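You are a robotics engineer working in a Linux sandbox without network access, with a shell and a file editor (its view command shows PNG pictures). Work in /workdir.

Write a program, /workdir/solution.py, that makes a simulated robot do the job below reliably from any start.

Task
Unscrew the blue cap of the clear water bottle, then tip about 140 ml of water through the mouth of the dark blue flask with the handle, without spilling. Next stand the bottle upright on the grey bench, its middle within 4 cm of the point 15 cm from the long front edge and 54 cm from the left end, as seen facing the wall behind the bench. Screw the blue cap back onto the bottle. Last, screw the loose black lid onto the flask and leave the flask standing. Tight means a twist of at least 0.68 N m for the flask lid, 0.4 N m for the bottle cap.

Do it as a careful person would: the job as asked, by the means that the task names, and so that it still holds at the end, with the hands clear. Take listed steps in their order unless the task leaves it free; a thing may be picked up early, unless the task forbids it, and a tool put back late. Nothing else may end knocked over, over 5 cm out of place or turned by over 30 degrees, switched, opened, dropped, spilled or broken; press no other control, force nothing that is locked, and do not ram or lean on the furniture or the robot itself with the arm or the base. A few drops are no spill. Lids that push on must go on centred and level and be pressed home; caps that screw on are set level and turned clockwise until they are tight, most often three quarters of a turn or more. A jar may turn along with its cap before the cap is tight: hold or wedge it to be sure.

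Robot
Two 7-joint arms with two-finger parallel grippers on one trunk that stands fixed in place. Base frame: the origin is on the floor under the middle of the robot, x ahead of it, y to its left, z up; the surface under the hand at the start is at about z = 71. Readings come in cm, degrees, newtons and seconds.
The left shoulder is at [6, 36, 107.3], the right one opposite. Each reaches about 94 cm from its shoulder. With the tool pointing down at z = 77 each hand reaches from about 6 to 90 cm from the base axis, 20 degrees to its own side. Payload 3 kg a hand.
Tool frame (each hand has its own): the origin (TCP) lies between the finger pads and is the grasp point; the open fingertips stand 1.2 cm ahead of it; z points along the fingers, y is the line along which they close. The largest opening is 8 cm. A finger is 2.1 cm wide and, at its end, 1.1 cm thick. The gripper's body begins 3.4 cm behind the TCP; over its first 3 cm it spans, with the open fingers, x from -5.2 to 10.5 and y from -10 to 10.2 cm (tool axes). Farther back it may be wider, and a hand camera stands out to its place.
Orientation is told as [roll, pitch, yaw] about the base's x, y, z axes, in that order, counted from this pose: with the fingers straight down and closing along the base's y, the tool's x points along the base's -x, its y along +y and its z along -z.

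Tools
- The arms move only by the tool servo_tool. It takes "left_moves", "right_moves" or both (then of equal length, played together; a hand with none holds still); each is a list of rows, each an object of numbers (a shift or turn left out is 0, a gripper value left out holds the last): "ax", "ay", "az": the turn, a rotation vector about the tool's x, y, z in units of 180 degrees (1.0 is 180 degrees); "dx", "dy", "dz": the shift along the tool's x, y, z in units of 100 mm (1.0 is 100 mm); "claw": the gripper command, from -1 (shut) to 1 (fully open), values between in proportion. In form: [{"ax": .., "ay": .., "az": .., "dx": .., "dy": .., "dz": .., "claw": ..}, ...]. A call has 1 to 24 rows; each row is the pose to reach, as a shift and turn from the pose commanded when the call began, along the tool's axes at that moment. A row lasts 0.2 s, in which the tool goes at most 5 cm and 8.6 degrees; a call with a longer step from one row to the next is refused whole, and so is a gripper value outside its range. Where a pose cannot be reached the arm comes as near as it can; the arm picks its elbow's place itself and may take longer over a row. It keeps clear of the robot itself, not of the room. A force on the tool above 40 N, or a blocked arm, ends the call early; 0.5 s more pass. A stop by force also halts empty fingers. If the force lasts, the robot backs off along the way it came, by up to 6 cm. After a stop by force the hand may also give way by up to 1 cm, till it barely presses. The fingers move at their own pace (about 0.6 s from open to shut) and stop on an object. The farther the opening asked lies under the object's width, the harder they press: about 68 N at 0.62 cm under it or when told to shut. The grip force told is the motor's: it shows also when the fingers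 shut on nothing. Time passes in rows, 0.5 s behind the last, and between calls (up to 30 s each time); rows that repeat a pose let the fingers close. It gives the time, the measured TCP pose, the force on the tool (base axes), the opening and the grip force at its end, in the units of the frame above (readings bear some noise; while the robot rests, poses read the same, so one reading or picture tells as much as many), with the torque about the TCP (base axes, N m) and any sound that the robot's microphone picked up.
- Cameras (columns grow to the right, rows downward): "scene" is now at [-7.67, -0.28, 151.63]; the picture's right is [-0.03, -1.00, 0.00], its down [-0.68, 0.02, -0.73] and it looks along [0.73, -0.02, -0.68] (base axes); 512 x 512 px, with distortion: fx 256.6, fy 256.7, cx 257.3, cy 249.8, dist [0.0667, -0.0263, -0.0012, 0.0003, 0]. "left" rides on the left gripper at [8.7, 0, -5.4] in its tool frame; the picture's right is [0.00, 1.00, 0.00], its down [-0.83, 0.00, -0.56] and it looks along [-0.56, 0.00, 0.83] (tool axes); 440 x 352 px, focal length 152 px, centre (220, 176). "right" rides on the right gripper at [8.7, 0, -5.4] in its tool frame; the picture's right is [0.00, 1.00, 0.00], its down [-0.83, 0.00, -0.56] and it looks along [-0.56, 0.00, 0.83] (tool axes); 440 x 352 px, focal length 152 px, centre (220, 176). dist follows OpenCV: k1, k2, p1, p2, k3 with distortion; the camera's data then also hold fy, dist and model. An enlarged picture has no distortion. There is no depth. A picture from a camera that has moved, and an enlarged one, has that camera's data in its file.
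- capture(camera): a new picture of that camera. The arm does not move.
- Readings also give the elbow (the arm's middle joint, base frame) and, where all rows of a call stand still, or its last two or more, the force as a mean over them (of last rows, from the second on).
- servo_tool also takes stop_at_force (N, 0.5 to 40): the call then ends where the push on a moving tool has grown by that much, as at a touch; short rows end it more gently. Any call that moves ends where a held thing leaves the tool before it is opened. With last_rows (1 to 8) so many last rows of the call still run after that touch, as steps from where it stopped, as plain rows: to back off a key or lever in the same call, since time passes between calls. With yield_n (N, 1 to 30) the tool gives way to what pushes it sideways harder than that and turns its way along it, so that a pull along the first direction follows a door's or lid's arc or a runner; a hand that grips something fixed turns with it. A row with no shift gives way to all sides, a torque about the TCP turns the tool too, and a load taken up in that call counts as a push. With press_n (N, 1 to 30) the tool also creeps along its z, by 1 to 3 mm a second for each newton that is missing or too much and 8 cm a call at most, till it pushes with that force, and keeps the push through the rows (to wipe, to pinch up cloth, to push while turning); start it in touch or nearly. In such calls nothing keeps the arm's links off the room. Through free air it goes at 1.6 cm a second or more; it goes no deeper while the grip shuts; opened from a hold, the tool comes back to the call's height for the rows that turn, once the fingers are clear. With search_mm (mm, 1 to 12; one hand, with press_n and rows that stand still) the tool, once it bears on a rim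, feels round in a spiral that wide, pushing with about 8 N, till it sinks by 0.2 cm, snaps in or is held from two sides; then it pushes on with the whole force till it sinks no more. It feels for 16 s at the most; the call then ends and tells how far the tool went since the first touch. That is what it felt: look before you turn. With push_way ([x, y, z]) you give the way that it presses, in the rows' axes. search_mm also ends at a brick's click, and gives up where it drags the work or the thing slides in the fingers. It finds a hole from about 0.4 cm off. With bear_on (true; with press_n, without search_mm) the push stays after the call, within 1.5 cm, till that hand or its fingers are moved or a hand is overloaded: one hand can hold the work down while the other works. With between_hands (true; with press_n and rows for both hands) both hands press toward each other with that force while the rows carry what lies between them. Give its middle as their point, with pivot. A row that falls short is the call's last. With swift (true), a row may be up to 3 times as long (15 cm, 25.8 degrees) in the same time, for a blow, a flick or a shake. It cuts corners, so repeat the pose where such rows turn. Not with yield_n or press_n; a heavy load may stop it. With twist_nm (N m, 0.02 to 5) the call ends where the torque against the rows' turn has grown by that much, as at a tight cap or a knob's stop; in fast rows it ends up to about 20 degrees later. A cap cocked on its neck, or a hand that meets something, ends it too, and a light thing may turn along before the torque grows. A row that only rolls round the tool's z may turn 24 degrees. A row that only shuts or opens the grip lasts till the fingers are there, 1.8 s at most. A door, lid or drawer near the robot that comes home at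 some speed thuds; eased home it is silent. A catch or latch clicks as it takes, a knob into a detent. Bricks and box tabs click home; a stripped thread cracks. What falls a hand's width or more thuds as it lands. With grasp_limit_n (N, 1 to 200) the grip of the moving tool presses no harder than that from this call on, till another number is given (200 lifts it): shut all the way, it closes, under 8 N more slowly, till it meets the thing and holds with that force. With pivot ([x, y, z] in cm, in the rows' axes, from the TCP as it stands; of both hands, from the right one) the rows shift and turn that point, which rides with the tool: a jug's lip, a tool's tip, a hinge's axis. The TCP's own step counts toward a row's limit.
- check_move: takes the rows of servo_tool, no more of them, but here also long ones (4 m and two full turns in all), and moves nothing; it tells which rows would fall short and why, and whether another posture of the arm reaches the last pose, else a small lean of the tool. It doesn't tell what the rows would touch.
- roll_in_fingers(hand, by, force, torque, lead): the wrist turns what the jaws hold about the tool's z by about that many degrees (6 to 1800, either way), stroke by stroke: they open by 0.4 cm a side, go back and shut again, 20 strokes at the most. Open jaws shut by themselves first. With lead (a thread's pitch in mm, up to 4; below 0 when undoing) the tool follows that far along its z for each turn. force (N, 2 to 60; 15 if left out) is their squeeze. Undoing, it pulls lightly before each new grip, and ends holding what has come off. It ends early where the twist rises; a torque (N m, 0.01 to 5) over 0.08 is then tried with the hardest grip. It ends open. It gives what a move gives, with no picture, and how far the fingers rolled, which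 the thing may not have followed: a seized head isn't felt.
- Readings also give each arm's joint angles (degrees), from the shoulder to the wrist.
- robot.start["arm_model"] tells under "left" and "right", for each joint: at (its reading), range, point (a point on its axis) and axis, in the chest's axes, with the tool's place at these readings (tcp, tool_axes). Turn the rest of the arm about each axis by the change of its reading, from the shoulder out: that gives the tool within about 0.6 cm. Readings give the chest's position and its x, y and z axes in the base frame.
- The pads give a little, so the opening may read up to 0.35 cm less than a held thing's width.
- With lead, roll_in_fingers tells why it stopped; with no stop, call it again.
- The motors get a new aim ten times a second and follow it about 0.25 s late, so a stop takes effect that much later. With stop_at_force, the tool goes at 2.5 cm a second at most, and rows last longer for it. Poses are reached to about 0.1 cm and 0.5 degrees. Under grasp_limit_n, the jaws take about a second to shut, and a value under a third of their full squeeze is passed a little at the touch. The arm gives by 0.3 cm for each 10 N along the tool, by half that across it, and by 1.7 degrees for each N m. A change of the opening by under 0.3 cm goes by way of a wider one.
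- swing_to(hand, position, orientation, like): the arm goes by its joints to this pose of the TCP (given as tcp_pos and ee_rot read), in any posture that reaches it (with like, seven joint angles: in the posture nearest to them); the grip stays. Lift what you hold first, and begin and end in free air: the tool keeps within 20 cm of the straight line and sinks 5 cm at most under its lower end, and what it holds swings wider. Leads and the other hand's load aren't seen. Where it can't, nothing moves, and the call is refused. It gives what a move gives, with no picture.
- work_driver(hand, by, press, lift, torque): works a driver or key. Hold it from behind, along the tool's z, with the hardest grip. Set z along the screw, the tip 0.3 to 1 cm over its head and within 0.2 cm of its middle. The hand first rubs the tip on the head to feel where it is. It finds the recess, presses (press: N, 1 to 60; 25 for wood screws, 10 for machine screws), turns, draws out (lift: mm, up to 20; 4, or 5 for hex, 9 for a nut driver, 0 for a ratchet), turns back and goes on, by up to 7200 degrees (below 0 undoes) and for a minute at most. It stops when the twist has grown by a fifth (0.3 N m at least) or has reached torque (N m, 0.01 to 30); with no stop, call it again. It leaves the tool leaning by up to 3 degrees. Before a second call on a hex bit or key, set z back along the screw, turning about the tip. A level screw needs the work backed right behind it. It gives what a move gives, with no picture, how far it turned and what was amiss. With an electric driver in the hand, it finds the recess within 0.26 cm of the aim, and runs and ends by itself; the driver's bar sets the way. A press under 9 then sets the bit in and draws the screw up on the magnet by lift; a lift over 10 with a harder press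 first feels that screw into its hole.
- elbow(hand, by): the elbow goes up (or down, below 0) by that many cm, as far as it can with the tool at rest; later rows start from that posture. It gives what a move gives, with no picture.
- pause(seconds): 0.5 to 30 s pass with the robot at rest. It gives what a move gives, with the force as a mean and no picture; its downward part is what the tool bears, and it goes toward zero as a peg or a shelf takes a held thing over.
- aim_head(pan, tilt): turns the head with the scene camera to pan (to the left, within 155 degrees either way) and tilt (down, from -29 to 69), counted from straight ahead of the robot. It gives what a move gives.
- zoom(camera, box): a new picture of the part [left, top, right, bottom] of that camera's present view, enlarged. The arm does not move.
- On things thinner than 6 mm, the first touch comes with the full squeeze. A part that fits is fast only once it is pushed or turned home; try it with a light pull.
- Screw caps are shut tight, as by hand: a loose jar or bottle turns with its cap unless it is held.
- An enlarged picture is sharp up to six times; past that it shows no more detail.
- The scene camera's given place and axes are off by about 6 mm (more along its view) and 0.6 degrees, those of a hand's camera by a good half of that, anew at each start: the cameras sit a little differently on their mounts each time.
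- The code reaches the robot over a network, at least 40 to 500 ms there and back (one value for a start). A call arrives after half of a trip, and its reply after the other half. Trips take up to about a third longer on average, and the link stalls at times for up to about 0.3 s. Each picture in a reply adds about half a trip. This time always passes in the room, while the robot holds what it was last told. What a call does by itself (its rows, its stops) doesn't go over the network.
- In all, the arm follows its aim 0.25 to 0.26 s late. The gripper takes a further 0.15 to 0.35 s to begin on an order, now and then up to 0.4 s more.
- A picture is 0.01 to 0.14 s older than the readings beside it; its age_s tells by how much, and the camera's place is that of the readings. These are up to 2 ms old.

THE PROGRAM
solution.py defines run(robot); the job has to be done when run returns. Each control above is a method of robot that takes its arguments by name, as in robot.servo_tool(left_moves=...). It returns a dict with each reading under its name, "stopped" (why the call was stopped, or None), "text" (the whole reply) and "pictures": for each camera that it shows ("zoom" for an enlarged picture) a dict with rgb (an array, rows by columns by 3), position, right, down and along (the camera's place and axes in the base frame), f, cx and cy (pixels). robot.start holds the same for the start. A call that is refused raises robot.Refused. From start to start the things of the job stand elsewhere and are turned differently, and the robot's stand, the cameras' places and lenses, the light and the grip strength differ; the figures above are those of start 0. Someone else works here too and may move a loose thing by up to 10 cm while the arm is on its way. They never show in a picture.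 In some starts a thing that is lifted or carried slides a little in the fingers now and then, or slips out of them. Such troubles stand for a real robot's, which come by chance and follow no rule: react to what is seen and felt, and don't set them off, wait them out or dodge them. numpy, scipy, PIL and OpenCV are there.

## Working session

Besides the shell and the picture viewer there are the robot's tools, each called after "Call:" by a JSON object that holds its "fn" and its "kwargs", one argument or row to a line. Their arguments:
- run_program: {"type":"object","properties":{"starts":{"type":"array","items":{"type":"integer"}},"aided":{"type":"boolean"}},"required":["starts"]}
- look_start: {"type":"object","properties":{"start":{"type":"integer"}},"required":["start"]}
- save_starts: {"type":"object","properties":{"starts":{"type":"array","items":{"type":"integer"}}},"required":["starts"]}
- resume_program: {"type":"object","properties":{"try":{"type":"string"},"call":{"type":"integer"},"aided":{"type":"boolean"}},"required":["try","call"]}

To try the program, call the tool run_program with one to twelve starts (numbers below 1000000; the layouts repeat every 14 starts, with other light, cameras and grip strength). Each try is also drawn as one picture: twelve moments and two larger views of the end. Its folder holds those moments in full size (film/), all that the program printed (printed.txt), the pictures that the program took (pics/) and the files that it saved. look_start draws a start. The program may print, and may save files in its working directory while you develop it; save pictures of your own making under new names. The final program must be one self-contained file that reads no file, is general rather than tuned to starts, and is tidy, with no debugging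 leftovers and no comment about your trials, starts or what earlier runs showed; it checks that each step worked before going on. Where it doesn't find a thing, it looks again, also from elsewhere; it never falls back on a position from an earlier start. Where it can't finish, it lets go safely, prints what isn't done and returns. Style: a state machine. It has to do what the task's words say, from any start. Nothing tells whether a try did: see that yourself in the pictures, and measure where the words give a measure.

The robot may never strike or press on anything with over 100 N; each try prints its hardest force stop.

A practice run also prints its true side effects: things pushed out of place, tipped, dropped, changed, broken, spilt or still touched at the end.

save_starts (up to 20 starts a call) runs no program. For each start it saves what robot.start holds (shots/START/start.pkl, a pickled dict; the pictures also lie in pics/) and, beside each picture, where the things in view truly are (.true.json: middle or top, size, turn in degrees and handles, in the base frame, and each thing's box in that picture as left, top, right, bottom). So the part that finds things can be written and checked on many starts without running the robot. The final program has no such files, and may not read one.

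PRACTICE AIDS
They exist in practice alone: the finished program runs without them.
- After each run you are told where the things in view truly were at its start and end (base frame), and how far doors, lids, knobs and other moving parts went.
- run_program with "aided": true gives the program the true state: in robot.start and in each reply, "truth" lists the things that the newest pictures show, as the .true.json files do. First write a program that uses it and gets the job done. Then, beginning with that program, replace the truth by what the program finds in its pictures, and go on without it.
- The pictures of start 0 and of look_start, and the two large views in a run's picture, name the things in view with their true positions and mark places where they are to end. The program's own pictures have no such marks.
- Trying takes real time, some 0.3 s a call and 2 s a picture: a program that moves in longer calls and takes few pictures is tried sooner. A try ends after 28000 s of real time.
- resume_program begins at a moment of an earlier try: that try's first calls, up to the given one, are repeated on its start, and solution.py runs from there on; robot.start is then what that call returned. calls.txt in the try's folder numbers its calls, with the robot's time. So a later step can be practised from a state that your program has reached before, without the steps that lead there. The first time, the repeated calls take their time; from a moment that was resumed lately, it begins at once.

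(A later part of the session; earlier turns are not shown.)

Call:
{"fn": "run_program", "kwargs": {
  "starts": [14,15,16,17,18,19,20,21,22,23,24,25],
  "aided": true
}}

```text
start 14: the program ran to its end; ended at 251 s after 149 calls; force stops 0; side effects: none; picture: runs/016_start14/film.png
truly, at the start (base frame, cm): water bottle middle [65.5, 16.9, 82.5], turned 157.0 degrees; flask middle [52.1, 3.5, 79.5], turned 13.0 degrees; bench front top [60.0, -1.0, 71.0], turned -90.0 degrees; bottle cap middle [65.5, 16.9, 93.6], turned 157.0 degrees; flask lid middle [59.0, -22.9, 72.8], turned -90.0 degrees
truly, at the end (base frame, cm): water bottle middle [65.4, 16.9, 82.5], turned 156.0 degrees; flask middle [55.1, -7.1, 79.5], turned -34.0 degrees; bench front top [60.0, -1.0, 71.0], turned -90.0 degrees; bottle cap middle [65.4, 16.9, 94.0], turned 129.0 degrees; flask lid middle [59.0, -22.9, 72.8], turned -90.0 degrees
truly, parts that move: front wall turns from 0 (shut) to 90 (open) degrees: 0 at the start, 0 to 0 on the way, 0 at the end; left front corner flap turns from 0 (shut) to 90 (open) degrees: 3.6 at the start, 3.6 to 3.6 on the way, 3.6 at the end; right front corner flap turns from 0 (shut) to 90 (open) degrees: 0 at the start, 0 to 0 on the way, 0 at the end; left front corner flap tab turns from 0 (shut) to 60 (open) degrees: -0 at the start, -0 to -0 on the way, -0 at the end; left front corner flap turns from 0 (shut) to 90 (open) degrees: 3.6 at the start, 3.6 to 3.6 on the way, 3.6 at the end; left front corner flap turns from 0 (shut) to 90 (open) degrees: 1.1 at the start, 1.1 to 1.1 on the way, 1.1 at the end; left side wall turns from 0 (shut) to 90 (open) degrees: 2.2 at the start, 2.2 to 2.2 on the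 way, 2.2 at the end; front wall turns from 0 (shut) to 90 (open) degrees: 0 at the start, 0 to 0 on the way, 0 at the end
#78 STAGED unscrew_cap at [65.38,16.88,96.34] gap 0.0 -> [65.4, 16.9, 94.0] 0
#78 The cap has left the hand.
#95 Trying "unscrew_cap" anew: the bottle was not where it had been.
#107 Trying "unscrew_cap" anew: the bottle was not where it had been.
#119 Trying "unscrew_cap" anew: the bottle was not where it had been.
#131 Trying "unscrew_cap" anew: the bottle was not where it had been.
#143 Trying "unscrew_cap" anew: the bottle was not where it had been.
#143 Giving up: the step "unscrew_cap" keeps failing.
#149 Not done: pour the water; stand the bottle at its place; screw the cap back on; screw the lid onto the fl
sim 250 real 587

start 15: the program ran to its end; ended at 206 s after 125 calls; force stops 0; side effects: none; picture: runs/016_start15/film.png
truly, at the start (base frame, cm): water bottle middle [55.3, 15.5, 82.5], turned 36.0 degrees; flask middle [67.3, -3.5, 79.5], turned 5.0 degrees; bench front top [60.0, -1.0, 71.0], turned -90.0 degrees; bottle cap middle [55.3, 15.5, 93.6], turned 36.0 degrees
truly, at the end (base frame, cm): water bottle middle [62.0, 37.2, 82.5], turned 35.0 degrees; flask middle [55.3, -7.2, 79.5], turned -39.0 degrees; bench front top [60.0, -1.0, 71.0], turned -90.0 degrees; right front corner flap tab middle [88.6, -5.3, 74.0], turned to 0.1 degrees (shut 0.0, open 60.0); right front corner flap middle [90.2, -6.8, 74.0], turned to 0.0 degrees (shut 0.0, open 90.0); right front corner flap middle [90.0, -6.3, 73.9], turned to 0.0 degrees (shut 0.0, open 90.0); bottle cap middle [84.4, -5.3, 71.7], turned -116.0 degrees; right side wall front tab middle [95.0, -8.5, 74.0], turned to 0.1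 degrees (shut 0.0, open 60.0); front wall middle [90.0, 3.2, 74.0], turned to 0.0 degrees (shut 0.0, open 90.0); front wall middle [90.0, 3.7, 73.9], turned to 0.0 degrees (shut 0.0, open 90.0); right side wall middle [99.0, -6.7, 74.0], turned to 0.0 degrees (shut 0.0, open 90.0); box blank middle [98.9, 3.2, 74.0], turned -179.0 degrees; right side wall rear tab middle [103.0, -8.4, 74.0], turned to -0.0 degrees (shut 0.0, open 60.0); flask lid middle [59.0, -22.9, 72.8], turned -90.0 degrees; left front corner flap middle [90.0, 13.2, 74.2], turned to 3.6 degrees (shut 0.0, open 90.0); marker cap middle [75.0, -33.9, 72.0], turned 179.0 degrees
truly, parts that move: right front corner flap tab turns from 0 (shut) to 60 (open) degrees: 0.1 at the start, 0.1 to 0.1 on the way, 0.1 at the end; right front corner flap turns from 0 (shut) to 90 (open) degrees: 0 at the start, 0 to 0 on the way, 0 at the end; right front corner flap turns from 0 (shut) to 90 (open) degrees: 0 at the start, 0 to 0 on the way, 0 at the end; front wall turns from 0 (shut) to 90 (open) degrees: 0 at the start, 0 to 0 on the way, 0 at the end; front wall turns from 0 (shut) to 90 (open) degrees: 0 at the start, 0 to 0 on the way, 0 at the end; left front corner flap turns from 0 (shut) to 90 (open) degrees: 3.6 at the start, 3.6 to 3.6 on the way, 3.6 at the end; left front corner flap tab turns from 0 (shut) to 60 (open) degrees: -0 at the start, -0 to -0 on the way, -0 at the end; left front corner flap turns from 0 (shut) to 90 (open) degrees: 3.6 at the start, 3.6 to 3.6 on the way, 3.6 at the end
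#76 heard: thud
#79 STAGED park_cap at [56.83,11.43,99.40] gap 0.0 -> [84.4, -5.3, 71.7] 180
#79 Trying "park_cap" anew: the held thing left the tool.
#79 The cap has left the hand.
#100 Trying "take_cap" anew: the cap was not where it had been.
#120 Giving up: the step "take_cap" keeps failing.
#125 Not done: pour the water; stand the bottle at its place; screw the cap back on; screw the lid onto the fl
sim 206 real 439

start 16: the program ran to its end; ended at 153 s after 104 calls; force stops 0; side effects: none; picture: runs/016_start16/film.png
truly, at the start (base frame, cm): water bottle middle [51.4, 18.8, 82.5], turned 151.0 degrees; flask middle [49.7, 0.2, 79.5], turned 164.0 degrees; bench front top [55.0, 4.0, 71.0], turned -90.0 degrees; bottle cap middle [51.4, 18.8, 93.6], turned 151.0 degrees
truly, at the end (base frame, cm): water bottle middle [56.7, 42.0, 82.5], turned 155.0 degrees; flask middle [48.0, -3.0, 79.5], turned -93.0 degrees; bench front top [55.0, 4.0, 71.0], turned -90.0 degrees; bottle cap middle [56.0, 7.9, 71.7], turned 122.0 degrees; mobile phone middle [75.3, 20.0, 71.5], turned -20.0 degrees; flask lid middle [54.0, -17.9, 72.8], turned -90.0 degrees; front wall middle [85.0, 8.2, 74.0], turned to 0.0 degrees (shut 0.0, open 90.0); front wall middle [85.0, 8.7, 73.9], turned to 0.0 degrees (shut 0.0, open 90.0); left front corner flap tab middle [83.4, 16.6, 74.1], turned to -0.0 degrees (shut 0.0, open 60.0); right front corner flap middle [85.2, -1.8, 74.0], turned to 0.0 degrees (shut 0.0, open 90.0); left front corner flap middle [85.0, 18.2, 74.2], turned to 3.6 degrees (shut 0.0, open 90.0); left front corner flap middle [85.2, 18.7, 74.0], turned to 1.1 degrees (shut 0.0, open 90.0)
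truly, parts that move: right front corner flap turns from 0 (shut) to 90 (open) degrees: 0 at the start, 0 to 0 on the way, 0 at the end; right front corner flap turns from 0 (shut) to 90 (open) degrees: 0 at the start, 0 to 0 on the way, 0 at the end; right front corner flap turns from 0 (shut) to 90 (open) degrees: 0 at the start, 0 to 0 on the way, 0 at the end; front wall turns from 0 (shut) to 90 (open) degrees: 0 at the start, 0 to 0 on the way, 0 at the end; left front corner flap turns from 0 (shut) to 90 (open) degrees: 3.6 at the start, 3.6 to 3.6 on the way, 3.6 at the end; right front corner flap tab turns from 0 (shut) to 60 (open) degrees: 0.1 at the start, 0.1 to 0.1 on the way, 0.1 at the end; front wall turns from 0 (shut) to 90 (open) degrees: 0 at the start, 0 to 0 on the way, 0 at the end; front wall turns from 0 (shut) to 90 (open) degrees: 0 at the start, 0 to 0 on the way, 0 at the end
#68 heard: thud
#71 STAGED park_cap at [54.01,10.97,99.44] gap 0.02 -> [56.0, 7.9, 71.7] 0
#71 Trying "park_cap" anew: the held thing left the tool.
#71 The cap has left the hand.
#99 Giving up: the step "take_cap" keeps failing.
#104 Not done: pour the water; stand the bottle at its place; screw the cap back on; screw the lid onto the fl
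sim 152 real 334

start 17: the program ran to its end; ended at 168 s after 110 calls; force stops 0; side effects: none; picture: runs/016_start17/film.png
truly, at the start (base frame, cm): water bottle middle [61.1, 18.4, 82.5], turned 27.0 degrees; flask middle [49.3, 3.0, 79.5], turned -83.0 degrees; bench front top [55.0, 4.0, 71.0], turned -90.0 degrees; bottle cap middle [61.1, 18.4, 93.6], turned 27.0 degrees; flask lid middle [54.0, -17.9, 72.8], turned -90.0 degrees
truly, at the end (base frame, cm): water bottle middle [56.9, 42.2, 82.5], turned 35.0 degrees; flask middle [48.6, -2.7, 79.5], turned -84.0 degrees; bench front top [55.0, 4.0, 71.0], turned -90.0 degrees; bottle cap middle [61.8, -2.6, 71.7], turned 1.0 degrees; flask lid middle [54.0, -17.9, 72.8], turned -90.0 degrees; right front corner flap tab middle [83.6, -0.3, 74.0], turned to 0.1 degrees (shut 0.0, open 60.0); right front corner flap middle [85.0, -1.3, 73.9], turned to 0.0 degrees (shut 0.0, open 90.0); right front corner flap middle [85.2, -1.8, 74.0], turned to 0.0 degrees (shut 0.0, open 90.0); front wall middle [85.0, 8.2, 74.0], turned to 0.0 degrees (shut 0.0, open 90.0); right side wall front tab middle [90.0, -3.5, 74.0], turned to 0.1 degrees (shut 0.0, open 60.0); marker cap middle [70.0, -28.9, 72.0], turned 179.0 degrees; left front corner flap tab middle [83.4, 16.6, 74.1], turned to -0.0 degrees (shut 0.0, open 60.0); mobile phone middle [75.3, 20.0, 71.5], turned -20.0 degrees; right side wall middle [94.0, -1.7, 74.0], turned to 0.0 degrees (shut 0.0, open 90.0); left front corner flap middle [85.0, 18.2, 74.2], turned to 3.6 degrees (shut 0.0, open 90.0); black marker pen middle [69.8, -33.9, 71.9], turned 180.0 degrees
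truly, parts that move: front wall turns from 0 (shut) to 90 (open) degrees: 0 at the start, 0 to 0 on the way, 0 at the end; right front corner flap turns from 0 (shut) to 90 (open) degrees: 0 at the start, 0 to 0 on the way, 0 at the end; left front corner flap turns from 0 (shut) to 90 (open) degrees: 3.6 at the start, 3.6 to 3.6 on the way, 3.6 at the end; left front corner flap turns from 0 (shut) to 90 (open) degrees: 3.6 at the start, 3.6 to 3.6 on the way, 3.6 at the end; front wall turns from 0 (shut) to 90 (open) degrees: 0 at the start, 0 to 0 on the way, 0 at the end; left side wall turns from 0 (shut) to 90 (open) degrees: 2.2 at the start, 2.2 to 2.2 on the way, 2.2 at the end; left side wall turns from 0 (shut) to 90 (open) degrees: 2.5 at the start, 2.5 to 2.5 on the way, 2.5 at the end; left front corner flap turns from 0 (shut) to 90 (open) degrees: 178.2 at the start, 178.2 to 178.2 on the way, 178.2 at the end
#74 heard: thud
#77 STAGED park_cap at [61.73,1.08,99.46] gap 0.0 -> [61.8, -2.6, 71.7] 0
#77 Trying "park_cap" anew: the held thing left the tool.
#77 The cap has left the hand.
#105 Giving up: the step "take_cap" keeps failing.
#110 Not done: pour the water; stand the bottle at its place; screw the cap back on; screw the lid onto the fl
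sim 167 real 355

start 18: the program ran to its end; ended at 522 s after 234 calls; force stops 0; side effects: none; picture: runs/016_start18/film.png
truly, at the start (base frame, cm): water bottle middle [49.1, 24.4, 82.5], turned -83.0 degrees; flask middle [49.8, 5.6, 79.5], turned 140.0 degrees; bench front top [50.0, 9.0, 71.0], turned -90.0 degrees; bottle cap middle [49.1, 24.4, 93.6], turned -83.0 degrees; marker cap middle [65.0, -23.9, 72.0], turned 179.0 degrees; flask lid middle [49.0, -12.9, 72.8], turned -90.0 degrees; black marker pen middle [64.8, -28.9, 71.9], turned 180.0 degrees; right front corner flap middle [80.2, 3.2, 74.0], turned to 0.0 degrees (shut 0.0, open 90.0)
truly, at the end (base frame, cm): water bottle middle [52.4, 47.2, 82.5], turned -85.0 degrees; flask middle [43.9, 2.4, 79.5], turned -95.0 degrees; bench front top [50.0, 9.0, 71.0], turned -90.0 degrees; bottle cap middle [52.5, 46.5, 94.1], turned -87.0 degrees; front wall middle [80.0, 13.2, 74.0], turned to 0.0 degrees (shut 0.0, open 90.0); front wall middle [80.0, 13.7, 73.9], turned to 0.0 degrees (shut 0.0, open 90.0); right front corner flap tab middle [78.6, 4.7, 74.0], turned to 0.1 degrees (shut 0.0, open 60.0); left front corner flap tab middle [78.4, 21.6, 74.1], turned to -0.0 degrees (shut 0.0, open 60.0); right front corner flap middle [80.0, 3.7, 73.9], turned to 0.0 degrees (shut 0.0, open 90.0); right front corner flap middle [80.2, 3.2, 74.0], turned to 0.0 degrees (shut 0.0, open 90.0); left front corner flap middle [80.0, 23.2, 74.2], turned to 3.6 degrees (shut 0.0, open 90.0); left front corner flap middle [80.2, 23.7, 74.0], turned to 1.1 degrees (shut 0.0, open 90.0); mobile phone middle [70.3, 25.0, 71.5], turned -20.0 degrees; right side wall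 front tab middle [85.0, 1.5, 74.0], turned to 0.1 degrees (shut 0.0, open 60.0); box blank middle [88.9, 13.2, 74.0], turned -179.0 degrees; left side wall front tab middle [84.8, 24.9, 74.2], turned to -0.0 degrees (shut 0.0, open 60.0)
truly, parts that move: right front corner flap turns from 0 (shut) to 90 (open) degrees: 0 at the start, 0 to 0 on the way, 0 at the end; front wall turns from 0 (shut) to 90 (open) degrees: 0 at the start, 0 to 0 on the way, 0 at the end; front wall turns from 0 (shut) to 90 (open) degrees: 0 at the start, 0 to 0 on the way, 0 at the end; front wall turns from 0 (shut) to 90 (open) degrees: 0 at the start, 0 to 0 on the way, 0 at the end; left front corner flap tab turns from 0 (shut) to 60 (open) degrees: -0 at the start, -0 to -0 on the way, -0 at the end; left front corner flap turns from 0 (shut) to 90 (open) degrees: 3.6 at the start, 3.6 to 3.6 on the way, 3.6 at the end; right side wall turns from 0 (shut) to 90 (open) degrees: 0 at the start, 0 to 0 on the way, 0 at the end; right front corner flap tab turns from 0 (shut) to 60 (open) degrees: 0.1 at the start, 0.1 to 0.1 on the way, 0.1 at the end
#38 STAGED move_flask at [48.99,4.34,88.04] gap 6.5 -> [47.2, 4.5, 79.5] 0
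#38 Trying "move_flask" anew: the held thing left the tool.
#88 heard: thud
#91 STAGED park_cap at [57.55,-4.64,87.18] gap 0.0 -> [57.4, -4.4, 71.7] 0
#91 Trying "park_cap" anew: the held thing left the tool.
#91 The cap has left the hand.
#119 The bottle does not hang as it was gripped.
#159 Poured about 131 ml.
#189 STAGED set_cap at [52.18,25.57,97.30] gap 0.0 -> [52.5, 24.5, 94.0] 43
#189 Trying "set_cap" anew: the held thing left the tool.
#189 The cap has left the hand.
#211 Trying "take_cap" anew: the cap was not where it had been.
#215 Trying "take_cap" anew: the cap was not where it had been.
#225 Trying "take_cap" anew: the cap was not where it had been.
#229 Trying "take_cap" anew: the cap was not where it had been.
#229 Giving up: the step "take_cap" keeps failing.
#234 Not done: stand the bottle at its place; screw the cap back on; screw the lid onto the flask.
sim 521 real 1515

start 19: the program ran to its end; ended at 453 s after 197 calls; force stops 0; side effects: none; picture: runs/016_start19/film.png
truly, at the start (base frame, cm): water bottle middle [66.4, 20.5, 82.5], turned -18.0 degrees; flask middle [77.6, 0.7, 79.5], turned -105.0 degrees; bench front top [75.0, 4.0, 71.0], turned -90.0 degrees; bottle cap middle [66.4, 20.5, 93.6], turned -18.0 degrees
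truly, at the end (base frame, cm): water bottle middle [76.9, 41.6, 82.5], turned -19.0 degrees; flask middle [67.9, -3.4, 79.5], turned -95.0 degrees; bench front top [75.0, 4.0, 71.0], turned -90.0 degrees; bottle cap middle [79.7, -8.2, 71.7], turned -159.0 degrees; flask lid middle [73.6, -17.8, 72.8], turned -91.0 degrees; marker cap middle [90.0, -28.9, 72.0], turned 179.0 degrees; right front corner flap tab middle [103.6, -0.3, 74.0], turned to 0.1 degrees (shut 0.0, open 60.0); right front corner flap middle [105.2, -1.8, 74.0], turned to 0.0 degrees (shut 0.0, open 90.0); right front corner flap middle [105.0, -1.3, 73.9], turned to 0.0 degrees (shut 0.0, open 90.0); black marker pen middle [89.8, -33.9, 71.9], turned 180.0 degrees; right side wall front tab middle [110.0, -3.5, 74.0], turned to 0.1 degrees (shut 0.0, open 60.0); front wall middle [105.0, 8.2, 74.0], turned to 0.0 degrees (shut 0.0, open 90.0)
truly, parts that move: right front corner flap turns from 0 (shut) to 90 (open) degrees: 0 at the start, 0 to 0 on the way, 0 at the end; right front corner flap turns from 0 (shut) to 90 (open) degrees: 0 at the start, 0 to 0 on the way, 0 at the end; front wall turns from 0 (shut) to 90 (open) degrees: 0 at the start, 0 to 0 on the way, 0 at the end; right front corner flap tab turns from 0 (shut) to 60 (open) degrees: 0.1 at the start, 0.1 to 0.1 on the way, 0.1 at the end; front wall turns from 0 (shut) to 90 (open) degrees: 0 at the start, 0 to 0 on the way, 0 at the end; front wall turns from 0 (shut) to 90 (open) degrees: 0 at the start, 0 to 0 on the way, 0 at the end; left front corner flap tab turns from 0 (shut) to 60 (open) degrees: -0 at the start, -0 to -0 on the way, 0 at the end; left front corner flap turns from 0 (shut) to 90 (open) degrees: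 3.6 at the start, 3.6 to 3.6 on the way, 3.6 at the end
#80 heard: thud
#83 STAGED park_cap at [70.22,12.84,99.48] gap 0.01 -> [68.5, 14.3, 71.7] 180
#83 Trying "park_cap" anew: the held thing left the tool.
#83 The cap has left the hand.
#115 STAGED lift_bottle at [76.80,41.49,83.85] gap 6.04 -> [76.9, 41.0, 82.5] 0
#115 Trying "lift_bottle" anew: the held thing left the tool.
#120 The bottle does not hang as it was gripped.
#160 Poured about 143 ml.
#192 Giving up: the step "take_cap" keeps failing.
#197 Not done: stand the bottle at its place; screw the cap back on; screw the lid onto the flask.
sim 452 real 1359

start 20: the program ran to its end; ended at 458 s after 188 calls; force stops 0; side effects: none; picture: runs/016_start20/film.png
truly, at the start (base frame, cm): water bottle middle [60.1, 20.2, 82.5], turned 142.0 degrees; flask middle [61.9, -1.8, 79.5], turned 117.0 degrees; bench front top [55.0, 4.0, 71.0], turned -90.0 degrees; bottle cap middle [60.1, 20.2, 93.6], turned 142.0 degrees
truly, at the end (base frame, cm): water bottle middle [57.2, 42.5, 82.5], turned 146.0 degrees; flask middle [47.5, -2.7, 79.5], turned -96.0 degrees; bench front top [55.0, 4.0, 71.0], turned -90.0 degrees; bottle cap middle [48.3, 7.3, 71.7], turned -113.0 degrees; flask lid middle [54.0, -17.9, 72.8], turned -90.0 degrees; mobile phone middle [75.3, 20.0, 71.5], turned -20.0 degrees
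truly, parts that move: right front corner flap tab turns from 0 (shut) to 60 (open) degrees: 0.1 at the start, 0.1 to 0.1 on the way, 0.1 at the end; right front corner flap turns from 0 (shut) to 90 (open) degrees: 0 at the start, 0 to 0 on the way, 0 at the end; right front corner flap turns from 0 (shut) to 90 (open) degrees: 0 at the start, 0 to 0 on the way, 0 at the end; front wall turns from 0 (shut) to 90 (open) degrees: 0 at the start, 0 to 0 on the way, 0 at the end; front wall turns from 0 (shut) to 90 (open) degrees: 0 at the start, 0 to 0 on the way, 0 at the end; right side wall turns from 0 (shut) to 90 (open) degrees: 0 at the start, 0 to 0 on the way, 0 at the end; left front corner flap turns from 0 (shut) to 90 (open) degrees: 3.6 at the start, 3.6 to 3.6 on the way, 3.6 at the end; front wall turns from 0 (shut) to 90 (open) degrees: 0 at the start, 0 to 0 on the way, -0 at the end
#81 STAGED lift_bottle at [60.51,14.46,84.05] gap 6.13 -> [60.5, 15.0, 82.5] 0
#81 Trying "lift_bottle" anew: the held thing left the tool.
#86 The bottle does not hang as it was gripped.
#126 Poured about 140 ml.
#153 heard: thud
#156 STAGED set_cap at [57.06,18.76,97.11] gap 0.0 -> [48.3, 7.3, 71.7] 0
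#156 Trying "set_cap" anew: the held thing left the tool.
#156 The cap has left the hand.
#183 Giving up: the step "take_cap" keeps failing.
#188 Not done: stand the bottle at its place; screw the cap back on; screw the lid onto the flask.
sim 457 real 1228

start 21: the program ran to its end; ended at 492 s after 206 calls; force stops 0; side effects: none; picture: runs/016_start21/film.png
truly, at the start (base frame, cm): water bottle middle [68.3, 20.7, 82.5], turned 140.0 degrees; flask middle [74.4, 4.3, 79.5], turned -21.0 degrees; bench front top [75.0, 4.0, 71.0], turned -90.0 degrees; bottle cap middle [68.3, 20.7, 93.6], turned 140.0 degrees; flask lid middle [74.0, -17.9, 72.8], turned -90.0 degrees
truly, at the end (base frame, cm): water bottle middle [77.7, 41.8, 82.5], turned 144.0 degrees; flask middle [71.0, -2.2, 79.5], turned -35.0 degrees; bench front top [75.0, 4.0, 71.0], turned -90.0 degrees; bottle cap middle [77.1, 12.2, 71.7], turned 177.0 degrees; flask lid middle [74.0, -17.9, 72.8], turned -90.0 degrees; mobile phone middle [95.3, 20.0, 71.5], turned -20.0 degrees; left front corner flap tab middle [103.4, 16.6, 74.1], turned to -0.0 degrees (shut 0.0, open 60.0); front wall middle [105.0, 8.2, 74.0], turned to 0.0 degrees (shut 0.0, open 90.0); front wall middle [105.0, 8.7, 73.9], turned to 0.0 degrees (shut 0.0, open 90.0)
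truly, parts that move: front wall turns from 0 (shut) to 90 (open) degrees: 0 at the start, 0 to 0 on the way, 0 at the end; front wall turns from 0 (shut) to 90 (open) degrees: 0 at the start, 0 to 0 on the way, 0 at the end; left front corner flap tab turns from 0 (shut) to 60 (open) degrees: -0 at the start, -0 to -0 on the way, -0 at the end; right front corner flap turns from 0 (shut) to 90 (open) degrees: 0 at the start, 0 to 0 on the way, 0 at the end; front wall turns from 0 (shut) to 90 (open) degrees: 0 at the start, 0 to 0 on the way, -0 at the end; left front corner flap turns from 0 (shut) to 90 (open) degrees: 3.6 at the start, 3.6 to 178.2 on the way, 178.2 at the end; right front corner flap tab turns from 0 (shut) to 60 (open) degrees: 0.1 at the start, 0.1 to 0.1 on the way, 0.1 at the end; right front corner flap turns from 0 (shut) to 90 (open) degrees: 0 at the start, 0 to 0 on the way, 0 at the end
#41 STAGED move_flask at [71.02,1.96,87.82] gap 6.55 -> [72.6, 1.1, 79.5] 1
#41 Trying "move_flask" anew: the held thing left the tool.
#144 Poured about 138 ml.
#171 heard: thud
#174 STAGED set_cap at [77.66,10.93,97.52] gap 0.0 -> [77.1, 12.2, 71.7] 0
#174 Trying "set_cap" anew: the held thing left the tool.
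#174 The cap has left the hand.
#201 Giving up: the step "take_cap" keeps failing.
#206 Not done: stand the bottle at its place; screw the cap back on; screw the lid onto the flask.
sim 491 real 1420

start 22: the program ran to its end; ended at 152 s after 104 calls; force stops 0; side effects: none; picture: runs/016_start22/film.png
truly, at the start (base frame, cm): water bottle middle [54.2, 25.0, 82.5], turned 8.0 degrees; flask middle [58.6, 10.0, 79.5], turned -170.0 degrees; bench front top [60.0, 9.0, 71.0], turned -90.0 degrees; bottle cap middle [54.2, 25.0, 93.6], turned 8.0 degrees
truly, at the end (base frame, cm): water bottle middle [61.9, 47.2, 82.5], turned 5.0 degrees; flask middle [53.5, 2.5, 79.5], turned -91.0 degrees; bench front top [60.0, 9.0, 71.0], turned -90.0 degrees; bottle cap middle [63.0, 3.7, 71.7], turned -19.0 degrees; flask lid middle [59.0, -12.9, 72.8], turned -90.0 degrees; right front corner flap tab middle [88.6, 4.7, 74.0], turned to 0.1 degrees (shut 0.0, open 60.0); right front corner flap middle [90.0, 3.7, 73.9], turned to 0.0 degrees (shut 0.0, open 90.0); right front corner flap middle [90.2, 3.2, 74.0], turned to 0.0 degrees (shut 0.0, open 90.0); front wall middle [90.0, 13.2, 74.0], turned to 0.0 degrees (shut 0.0, open 90.0); front wall middle [90.0, 13.7, 73.9], turned to 0.0 degrees (shut 0.0, open 90.0); marker cap middle [75.0, -23.9, 72.0], turned 179.0 degrees; mobile phone middle [80.3, 25.0, 71.5], turned -20.0 degrees; left front corner flap tab middle [88.4, 21.6, 74.1], turned to -0.0 degrees (shut 0.0, open 60.0); left front corner flap middle [90.0, 23.2, 74.2], turned to 3.6 degrees (shut 0.0, open 90.0); right side wall middle [99.0, 3.3, 74.0], turned to 0.0 degrees (shut 0.0, open 90.0)
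truly, parts that move: right front corner flap turns from 0 (shut) to 90 (open) degrees: 0 at the start, 0 to 0 on the way, 0 at the end; front wall turns from 0 (shut) to 90 (open) degrees: 0 at the start, 0 to 0 on the way, 0 at the end; front wall turns from 0 (shut) to 90 (open) degrees: 0 at the start, 0 to 0 on the way, 0 at the end; front wall turns from 0 (shut) to 90 (open) degrees: 0 at the start, 0 to 0 on the way, 0 at the end; left front corner flap tab turns from 0 (shut) to 60 (open) degrees: -0 at the start, -0 to -0 on the way, -0 at the end; left front corner flap turns from 0 (shut) to 90 (open) degrees: 3.6 at the start, 3.6 to 3.6 on the way, 3.6 at the end; left front corner flap turns from 0 (shut) to 90 (open) degrees: 1.1 at the start, 1.1 to 1.1 on the way, 1.1 at the end; left front corner flap turns from 0 (shut) to 90 (open) degrees: 3.6 at the start, 1.1 to 3.6 on the way, 3.6 at the end
#68 heard: thud
#71 STAGED park_cap at [62.17,6.47,99.46] gap 0.02 -> [63.0, 3.7, 71.7] 0
#71 Trying "park_cap" anew: the held thing left the tool.
#71 The cap has left the hand.
#99 Giving up: the step "take_cap" keeps failing.
#104 Not done: pour the water; stand the bottle at its place; screw the cap back on; screw the lid onto the fl
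sim 152 real 315

start 23: the program ran to its end; ended at 261 s after 154 calls; force stops 6, the hardest at 46 N; side effects: none; picture: runs/016_start23/film.png
truly, at the start (base frame, cm): water bottle middle [46.9, 24.2, 82.5], turned -91.0 degrees; flask middle [66.4, 10.4, 79.5], turned 69.0 degrees; bench front top [55.0, 9.0, 71.0], turned -90.0 degrees; bottle cap middle [46.9, 24.2, 93.6], turned -91.0 degrees; flask lid middle [54.0, -12.9, 72.8], turned -90.0 degrees; marker cap middle [70.0, -23.9, 72.0], turned 179.0 degrees; right front corner flap middle [85.2, 3.2, 74.0], turned to 0.0 degrees (shut 0.0, open 90.0)
truly, at the end (base frame, cm): water bottle middle [62.5, -5.3, 82.5], turned 36.0 degrees; flask middle [50.2, 2.3, 79.5], turned -35.0 degrees; bench front top [55.0, 9.0, 71.0], turned -90.0 degrees; bottle cap middle [62.5, -5.3, 93.9], turned -4.0 degrees; flask lid middle [54.0, -12.9, 72.8], turned -90.0 degrees; marker cap middle [70.0, -23.9, 72.0], turned 179.0 degrees; right front corner flap tab middle [83.6, 4.7, 74.0], turned to 0.1 degrees (shut 0.0, open 60.0); right front corner flap middle [85.2, 3.2, 74.0], turned to 0.0 degrees (shut 0.0, open 90.0); right front corner flap middle [85.0, 3.7, 73.9], turned to 0.0 degrees (shut 0.0, open 90.0); black marker pen middle [69.8, -28.9, 71.9], turned 180.0 degrees; right side wall front tab middle [90.0, 1.5, 74.0], turned to 0.1 degrees (shut 0.0, open 60.0); front wall middle [85.0, 13.2, 74.0], turned to 0.0 degrees (shut 0.0, open 90.0); front wall middle [85.0, 13.7, 73.9], turned to 0.0 degrees (shut 0.0, open 90.0); right side wall middle [94.0, 3.3, 74.0], turned to 0.0 degrees (shut 0.0, open 90.0); left front corner flap tab middle [83.4, 21.6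, 74.1], turned to -0.0 degrees (shut 0.0, open 60.0); mobile phone middle [75.3, 25.0, 71.5], turned -20.0 degrees
truly, parts that move: right front corner flap turns from 0 (shut) to 90 (open) degrees: 0 at the start, 0 to 0 on the way, 0 at the end; right front corner flap turns from 0 (shut) to 90 (open) degrees: 0 at the start, 0 to 0 on the way, 0 at the end; right front corner flap turns from 0 (shut) to 90 (open) degrees: 0 at the start, 0 to 0 on the way, 0 at the end; front wall turns from 0 (shut) to 90 (open) degrees: 0 at the start, 0 to 0 on the way, 0 at the end; front wall turns from 0 (shut) to 90 (open) degrees: 0 at the start, 0 to 0 on the way, 0 at the end; left front corner flap turns from 0 (shut) to 90 (open) degrees: 3.6 at the start, 3.6 to 3.6 on the way, 3.6 at the end; right side wall turns from 0 (shut) to 90 (open) degrees: 0 at the start, 0 to 0 on the way, 0 at the end; right front corner flap tab turns from 0 (shut) to 60 (open) degrees: 0.1 at the start, 0.1 to 0.1 on the way, 0.1 at the end
#69 STAGED unscrew_cap at [47.01,24.24,96.21] gap 0.0 -> [46.9, 24.1, 94.0] 0
#69 The cap has left the hand.
#103 Trying "unscrew_cap" anew: stopped in row 13 (left hand): the held thing left the tool; the commanded pos
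#112 Trying "unscrew_cap" anew: the bottle was not where it had been.
#133 Trying "park_cap" anew: stopped in row 4 (right hand): the force on the tool passed its limit at 46 N (th
#136 Trying "park_cap" anew: stopped in row 4 (right hand): the force on the tool passed its limit at 45 N (th
#139 Trying "park_cap" anew: stopped in row 4 (right hand): the force on the tool passed its limit at 45 N (th
#142 Trying "park_cap" anew: stopped in row 4 (right hand): the force on the tool passed its limit at 44 N (th
#145 Trying "park_cap" anew: stopped in row 4 (right hand): the force on the tool passed its limit at 40 N (th
#145 Giving up: the step "park_cap" keeps failing.
#154 Not done: pour the water; stand the bottle at its place; screw the cap back on; screw the lid onto the fl
sim 261 real 523

start 24: the program ran to its end; ended at 182 s after 110 calls; force stops 0; side effects: none; picture: runs/016_start24/film.png
truly, at the start (base frame, cm): water bottle middle [63.7, 18.1, 82.5], turned -18.0 degrees; flask middle [70.6, 1.2, 79.5], turned -173.0 degrees; bench front top [60.0, 4.0, 71.0], turned -90.0 degrees; bottle cap middle [63.7, 18.1, 93.6], turned -18.0 degrees
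truly, at the end (base frame, cm): water bottle middle [62.0, 42.1, 82.5], turned -18.0 degrees; flask middle [53.4, -2.5, 79.5], turned -91.0 degrees; bench front top [60.0, 4.0, 71.0], turned -90.0 degrees; bottle cap middle [63.4, 12.6, 71.7], turned -33.0 degrees; mobile phone middle [80.3, 20.0, 71.5], turned -20.0 degrees; left front corner flap tab middle [88.4, 16.6, 74.1], turned to -0.0 degrees (shut 0.0, open 60.0); front wall middle [90.0, 8.2, 74.0], turned to 0.0 degrees (shut 0.0, open 90.0); left front corner flap middle [90.0, 18.2, 74.2], turned to 3.6 degrees (shut 0.0, open 90.0); left front corner flap middle [90.2, 18.7, 74.0], turned to 1.1 degrees (shut 0.0, open 90.0); right front corner flap middle [90.2, -1.8, 74.0], turned to 0.0 degrees (shut 0.0, open 90.0); flask lid middle [59.0, -17.9, 72.8], turned -90.0 degrees; left side wall front tab middle [94.8, 19.9, 74.2], turned to -0.0 degrees (shut 0.0, open 60.0); box blank middle [98.9, 8.2, 74.0], turned -179.0 degrees; left side wall middle [98.8, 18.2, 74.1], turned to 2.5 degrees (shut 0.0, open 90.0)
truly, parts that move: right front corner flap turns from 0 (shut) to 90 (open) degrees: 0 at the start, 0 to 0 on the way, 0 at the end; front wall turns from 0 (shut) to 90 (open) degrees: 0 at the start, 0 to 0 on the way, 0 at the end; right front corner flap tab turns from 0 (shut) to 60 (open) degrees: 0.1 at the start, 0.1 to 0.1 on the way, 0.1 at the end; right front corner flap turns from 0 (shut) to 90 (open) degrees: 0 at the start, 0 to 0 on the way, 0 at the end; right front corner flap turns from 0 (shut) to 90 (open) degrees: 0 at the start, 0 to 0 on the way, 0 at the end; front wall turns from 0 (shut) to 90 (open) degrees: 0 at the start, 0 to 0 on the way, 0 at the end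; front wall turns from 0 (shut) to 90 (open) degrees: 0 at the start, 0 to 0 on the way, 0 at the end; left front corner flap tab turns from 0 (shut) to 60 (open) degrees: -0 at the start, -0 to -0 on the way, -0 at the end
#74 heard: thud
#77 STAGED park_cap at [64.08,12.21,99.42] gap 0.01 -> [63.4, 12.6, 71.7] 0
#77 Trying "park_cap" anew: the held thing left the tool.
#77 The cap has left the hand.
#105 Giving up: the step "take_cap" keeps failing.
#110 Not done: pour the water; stand the bottle at its place; screw the cap back on; screw the lid onto the fl
sim 182 real 380

start 25: the program ran to its end; ended at 162 s after 104 calls; force stops 0; side effects: none; picture: runs/016_start25/film.png
truly, at the start (base frame, cm): water bottle middle [48.6, 18.7, 82.5], turned 47.0 degrees; flask middle [47.1, -5.5, 79.5], turned -127.0 degrees; bench front top [55.0, 4.0, 71.0], turned -90.0 degrees; bottle cap middle [48.6, 18.7, 93.6], turned 47.0 degrees; marker cap middle [70.0, -28.9, 72.0], turned 179.0 degrees; flask lid middle [54.0, -17.9, 72.8], turned -90.0 degrees; black marker pen middle [69.8, -33.9, 71.9], turned 180.0 degrees
truly, at the end (base frame, cm): water bottle middle [57.5, 41.8, 82.5], turned 42.0 degrees; flask middle [49.1, -3.1, 79.5], turned -90.0 degrees; bench front top [55.0, 4.0, 71.0], turned -90.0 degrees; bottle cap middle [51.1, 10.6, 71.7], turned 14.0 degrees; mobile phone middle [75.3, 20.0, 71.5], turned -20.0 degrees; flask lid middle [54.0, -17.9, 72.8], turned -90.0 degrees; left front corner flap tab middle [83.4, 16.6, 74.1], turned to -0.0 degrees (shut 0.0, open 60.0); front wall middle [85.0, 8.2, 74.0], turned to 0.0 degrees (shut 0.0, open 90.0); left front corner flap middle [85.0, 18.2, 74.2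], turned to 3.6 degrees (shut 0.0, open 90.0); left front corner flap middle [85.2, 18.7, 74.0], turned to 1.1 degrees (shut 0.0, open 90.0); right front corner flap middle [85.2, -1.8, 74.0], turned to 0.0 degrees (shut 0.0, open 90.0)
truly, parts that move: right front corner flap turns from 0 (shut) to 90 (open) degrees: 0 at the start, 0 to 0 on the way, 0 at the end; front wall turns from 0 (shut) to 90 (open) degrees: 0 at the start, 0 to 0 on the way, 0 at the end; front wall turns from 0 (shut) to 90 (open) degrees: 0 at the start, 0 to 0 on the way, 0 at the end; front wall turns from 0 (shut) to 90 (open) degrees: 0 at the start, 0 to 0 on the way, 0 at the end; left front corner flap tab turns from 0 (shut) to 60 (open) degrees: -0 at the start, -0 to -0 on the way, -0 at the end; left front corner flap turns from 0 (shut) to 90 (open) degrees: 3.6 at the start, 3.6 to 3.6 on the way, 3.6 at the end; left front corner flap turns from 0 (shut) to 90 (open) degrees: 3.6 at the start, 3.6 to 3.6 on the way, 3.6 at the end; left front corner flap turns from 0 (shut) to 90 (open) degrees: 1.1 at the start, 1.1 to 1.1 on the way, 1.1 at the end
#68 heard: thud
#71 STAGED park_cap at [51.21,10.36,99.59] gap 0.01 -> [51.1, 10.6, 71.7] 0
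#71 Trying "park_cap" anew: the held thing left the tool.
#71 The cap has left the hand.
#99 Giving up: the step "take_cap" keeps failing.
#104 Not done: pour the water; stand the bottle at its place; screw the cap back on; screw the lid onto the fl
sim 161 real 313
```

```bash
cd /workdir; ls; ls dev runs | head -120; wc -l dev/p*.py; cat dev/build.sh; cat dev/p0_head.py
```

```text
dev
pics
runs
shots
solution.py
start0
tile.py
dev:
build.sh
core0.py
dbg.py
e1.py
e2.py
e3.py
e4.py
inj.py
k1.py
k2.py
k3.py
k4.py
kin.py
lg.sh
mall.sh
mock0.py
mock1.py
p0_head.py
p0_head_v2.txt
p1_vision.py
p2_hand.py
p3_job.py
p3_job_v1.txt
p3_job_v2.txt
pf.py
plan1.py
ps.py
set9.pkl
set9.py
sh.py
t1.py
t2.py
t3.py
t4.py
t5.py
t6.py
t7.py
t9.py
t9a.py
t9b.py
t9c.py
t9d.py
t9e.py
x1.py
x2.py
x3.py
xcore.py

runs:
002_start4
003_start6
004_start6
005_start6
006_start6
007_start6
008_start0
008_start4
008_start5
009_start100
009_start102
009_start103
009_start106
009_start109
009_start112
010_start0
010_start1
010_start11
010_start2
010_start3
010_start6
011_start0
011_start3
012_start200
012_start201
012_start202
012_start203
012_start204
012_start205
012_start206
012_start207
012_start208
012_start209
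012_start210
012_start211
013_start11
013_start12
013_start2
013_start3
013_start4
014_start201
014_start205
014_start210
014_start217
014_start218
014_start220
015_start300
015_start301
015_start302
015_start303
015_start304
015_start305
015_start306
015_start307
015_start308
015_start309
015_start310
015_start311
016_start14
016_start15
016_start16
016_start17
016_start18
016_start19
016_start20
016_start21
016_start22
016_start23
016_start24
016_start25
  150 dev/p0_head.py
  225 dev/p1_vision.py
  145 dev/p2_hand.py
  831 dev/p3_job.py
   32 dev/pf.py
    3 dev/plan1.py
   22 dev/ps.py
 1408 total
#!/bin/bash
cd /workdir/dev; cat p0_head.py p1_vision.py p2_hand.py p3_job.py "$@" > ../solution.py; python3 -m py_compile ../solution.py; rm -rf ../__pycache__
"""Open a water bottle, pour from it into a flask, and close both again.

The left hand holds the bottle and the flask from the side. The right hand works the cap and the
lid from above, and its camera does the fine measuring. Lengths are in cm, angles in degrees.
"""
from collections import Counter, namedtuple
from contextlib import suppress
from itertools import product

import cv2
import numpy as np
from scipy.optimize import least_squares
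from scipy.spatial.transform import Rotation

POUR_ML = 140.0
GOAL_FROM_FRONT, GOAL_FROM_LEFT = 15.0, 54.0
BENCH = 71.0

UP = np.array([0.0, 0.0, 1.0])
DOWN = np.diag([-1.0, 1.0, -1.0])           # the tool's axes with the fingers straight down
SHOULDER = np.array([6.0, -36.0, 107.3])    # of the right arm
LEANS = (0, 20, 32, 40, 48)                 # of the right hand; the more it leans, the farther it reaches
BENCH_LEANS = LEANS[:3]                     # at these its camera stays clear of the bench


# ---------------------------------------------------------------- geometry

def unit(v):
    v = np.asarray(v, float)
    return v / np.linalg.norm(v, axis=-1, keepdims=True)


def rot(axis, degrees):
    return Rotation.from_rotvec(unit(axis) * np.radians(degrees)).as_matrix()


def heading(degrees):
    a = np.radians(degrees)
    return np.stack([np.cos(a), np.sin(a), np.zeros_like(a)], axis=-1)


def bearing(v):
    return float(np.degrees(np.arctan2(v[1], v[0])))


def wrap(degrees, middle=0.0):
    return (degrees - middle + 180.0) % 360.0 - 180.0 + middle


def apart(a, b):
    """The distance of two points as seen from above."""
    return float(np.hypot(a[0] - b[0], a[1] - b[1]))


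def at_height(p, z):
    return np.array([p[0], p[1], z])


def from_above(yaw, lean=0.0):
    """Tool axes with the fingers down, leaning toward yaw; the camera looks that way."""
    return rot(UP, yaw) @ rot([0, 1, 0], -lean) @ DOWN


def from_side(yaw, roll=0.0):
    """Tool axes with the fingers level and pointing to yaw; unrolled, the camera is on top."""
    return rot(heading(yaw), roll) @ np.column_stack([UP, heading(yaw - 90), heading(yaw)])


def yaw_of(R):
    """The yaw of a tool that comes from above."""
    return bearing(R[:, 1]) - 90.0


def at_ease(p, lean=0):
    """The right hand's axes at p with its wrist in the middle of its range."""
    return from_above(bearing(p - SHOULDER) + (0 if lean else 90), lean)


def lowest(R):
    """The least height of the TCP at which the fingertips stay clear of the bench."""
    return BENCH + 0.25 + 1.2 * abs(R[2, 2]) + 1.05 * abs(R[2, 0])


def swivel(p, R):
    """How far the right hand is turned from looking away from its shoulder."""
    return wrap(yaw_of(R) - bearing(p - SHOULDER), 45.0)


def in_reach(p, R):
    """Whether the right arm is long enough for this pose."""
    to_wrist = p - 20.7 * R[:, 2] - SHOULDER
    along = to_wrist @ R[:, 2]
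    return np.hypot(along, np.linalg.norm(to_wrist - along * R[:, 2]) - 8.8) < 70.3


def drawn_in(p, R):
    """The point p, drawn toward the right shoulder as far as the arm needs."""
    while not in_reach(p, R) and apart(p, SHOULDER) > 40:
        p = p - 0.5 * heading(bearing(p - SHOULDER))
    return p


def stroke(p, lean):
    """The least and the greatest yaw of the right hand, leaning so, as it turns a thing at p."""
    away = bearing(p - SHOULDER)
    if lean == 0:
        return (away - 90, away + 180) if in_reach(p + UP, from_above(away)) else (away, away)
    half = max([0] + [y for y in range(0, 71, 5) if in_reach(p + UP, from_above(away + y, lean))])
    return max(away - half, lean - 50.0), away + half      # any lower, and the wrist nears the left arm


def least_lean(p):
    """The least lean that leaves the right hand a long stroke at p."""
    return max(LEANS, key=lambda lean: min(np.ptp(stroke(p, lean)), 90))


def can_turn(p):
    return np.ptp(stroke(p, least_lean(p))) >= 70


# The open hand as balls (x, y, z, radius) in its tool frame.
HAND_BALLS = np.array([(0, y, 0.2, 1.1) for y in (-4.5, 4.5)] + [(0, y, -2.3, 1.3) for y in (-5.3, 5.3)]
                      + [(0, y, z, 3.0) for y in (-7.4, -3.7, 0, 3.7, 7.4) for z in (-6.2, -8.5)]
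                      + [(8.9, 0, -6, 2.0), (5.5, 0, -8, 1.3), (0, 0, -14, 6.0), (0, 0, -20, 6.0)])


def hand_balls(p, R):
    """The middles and radii of the balls of a hand; one from above is the right one, with its forearm."""
    middles, radii = p + HAND_BALLS[:, :3] @ R.T, HAND_BALLS[:, 3]
    if R[2, 2] > -0.5:
        return middles, radii
    wrist = p - 20.7 * R[:, 2]
    wrist = wrist + 8.8 * unit(np.cross(R[:, 2], np.cross(SHOULDER - wrist, R[:, 2])))
    return np.vstack([middles, wrist, wrist + 10 * unit(SHOULDER + 20 * UP - wrist)]), np.r_[radii, 9.0, 9.0]


def clearance(p, R, posts):
    """The least gap between the open hand and upright posts, each given as (top, radius)."""
    middles, radii = hand_balls(p, R)
    tops, widths = map(np.array, zip(*posts))
    offsets = middles[:, None] - tops
    beside = np.maximum(np.linalg.norm(offsets[..., :2], axis=2) - widths, 0)
    return float(np.min(np.hypot(beside, np.maximum(offsets[..., 2], 0)) - radii[:, None]))


def eased(steps):
    """Shares of a way that is this many full steps long, with a gentle start and end."""
    count = np.arange(int(steps) + 3)
    sizes = np.minimum(np.minimum(count + 1, len(count) - count), 3)
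    return np.cumsum(sizes) / sizes.sum()
```

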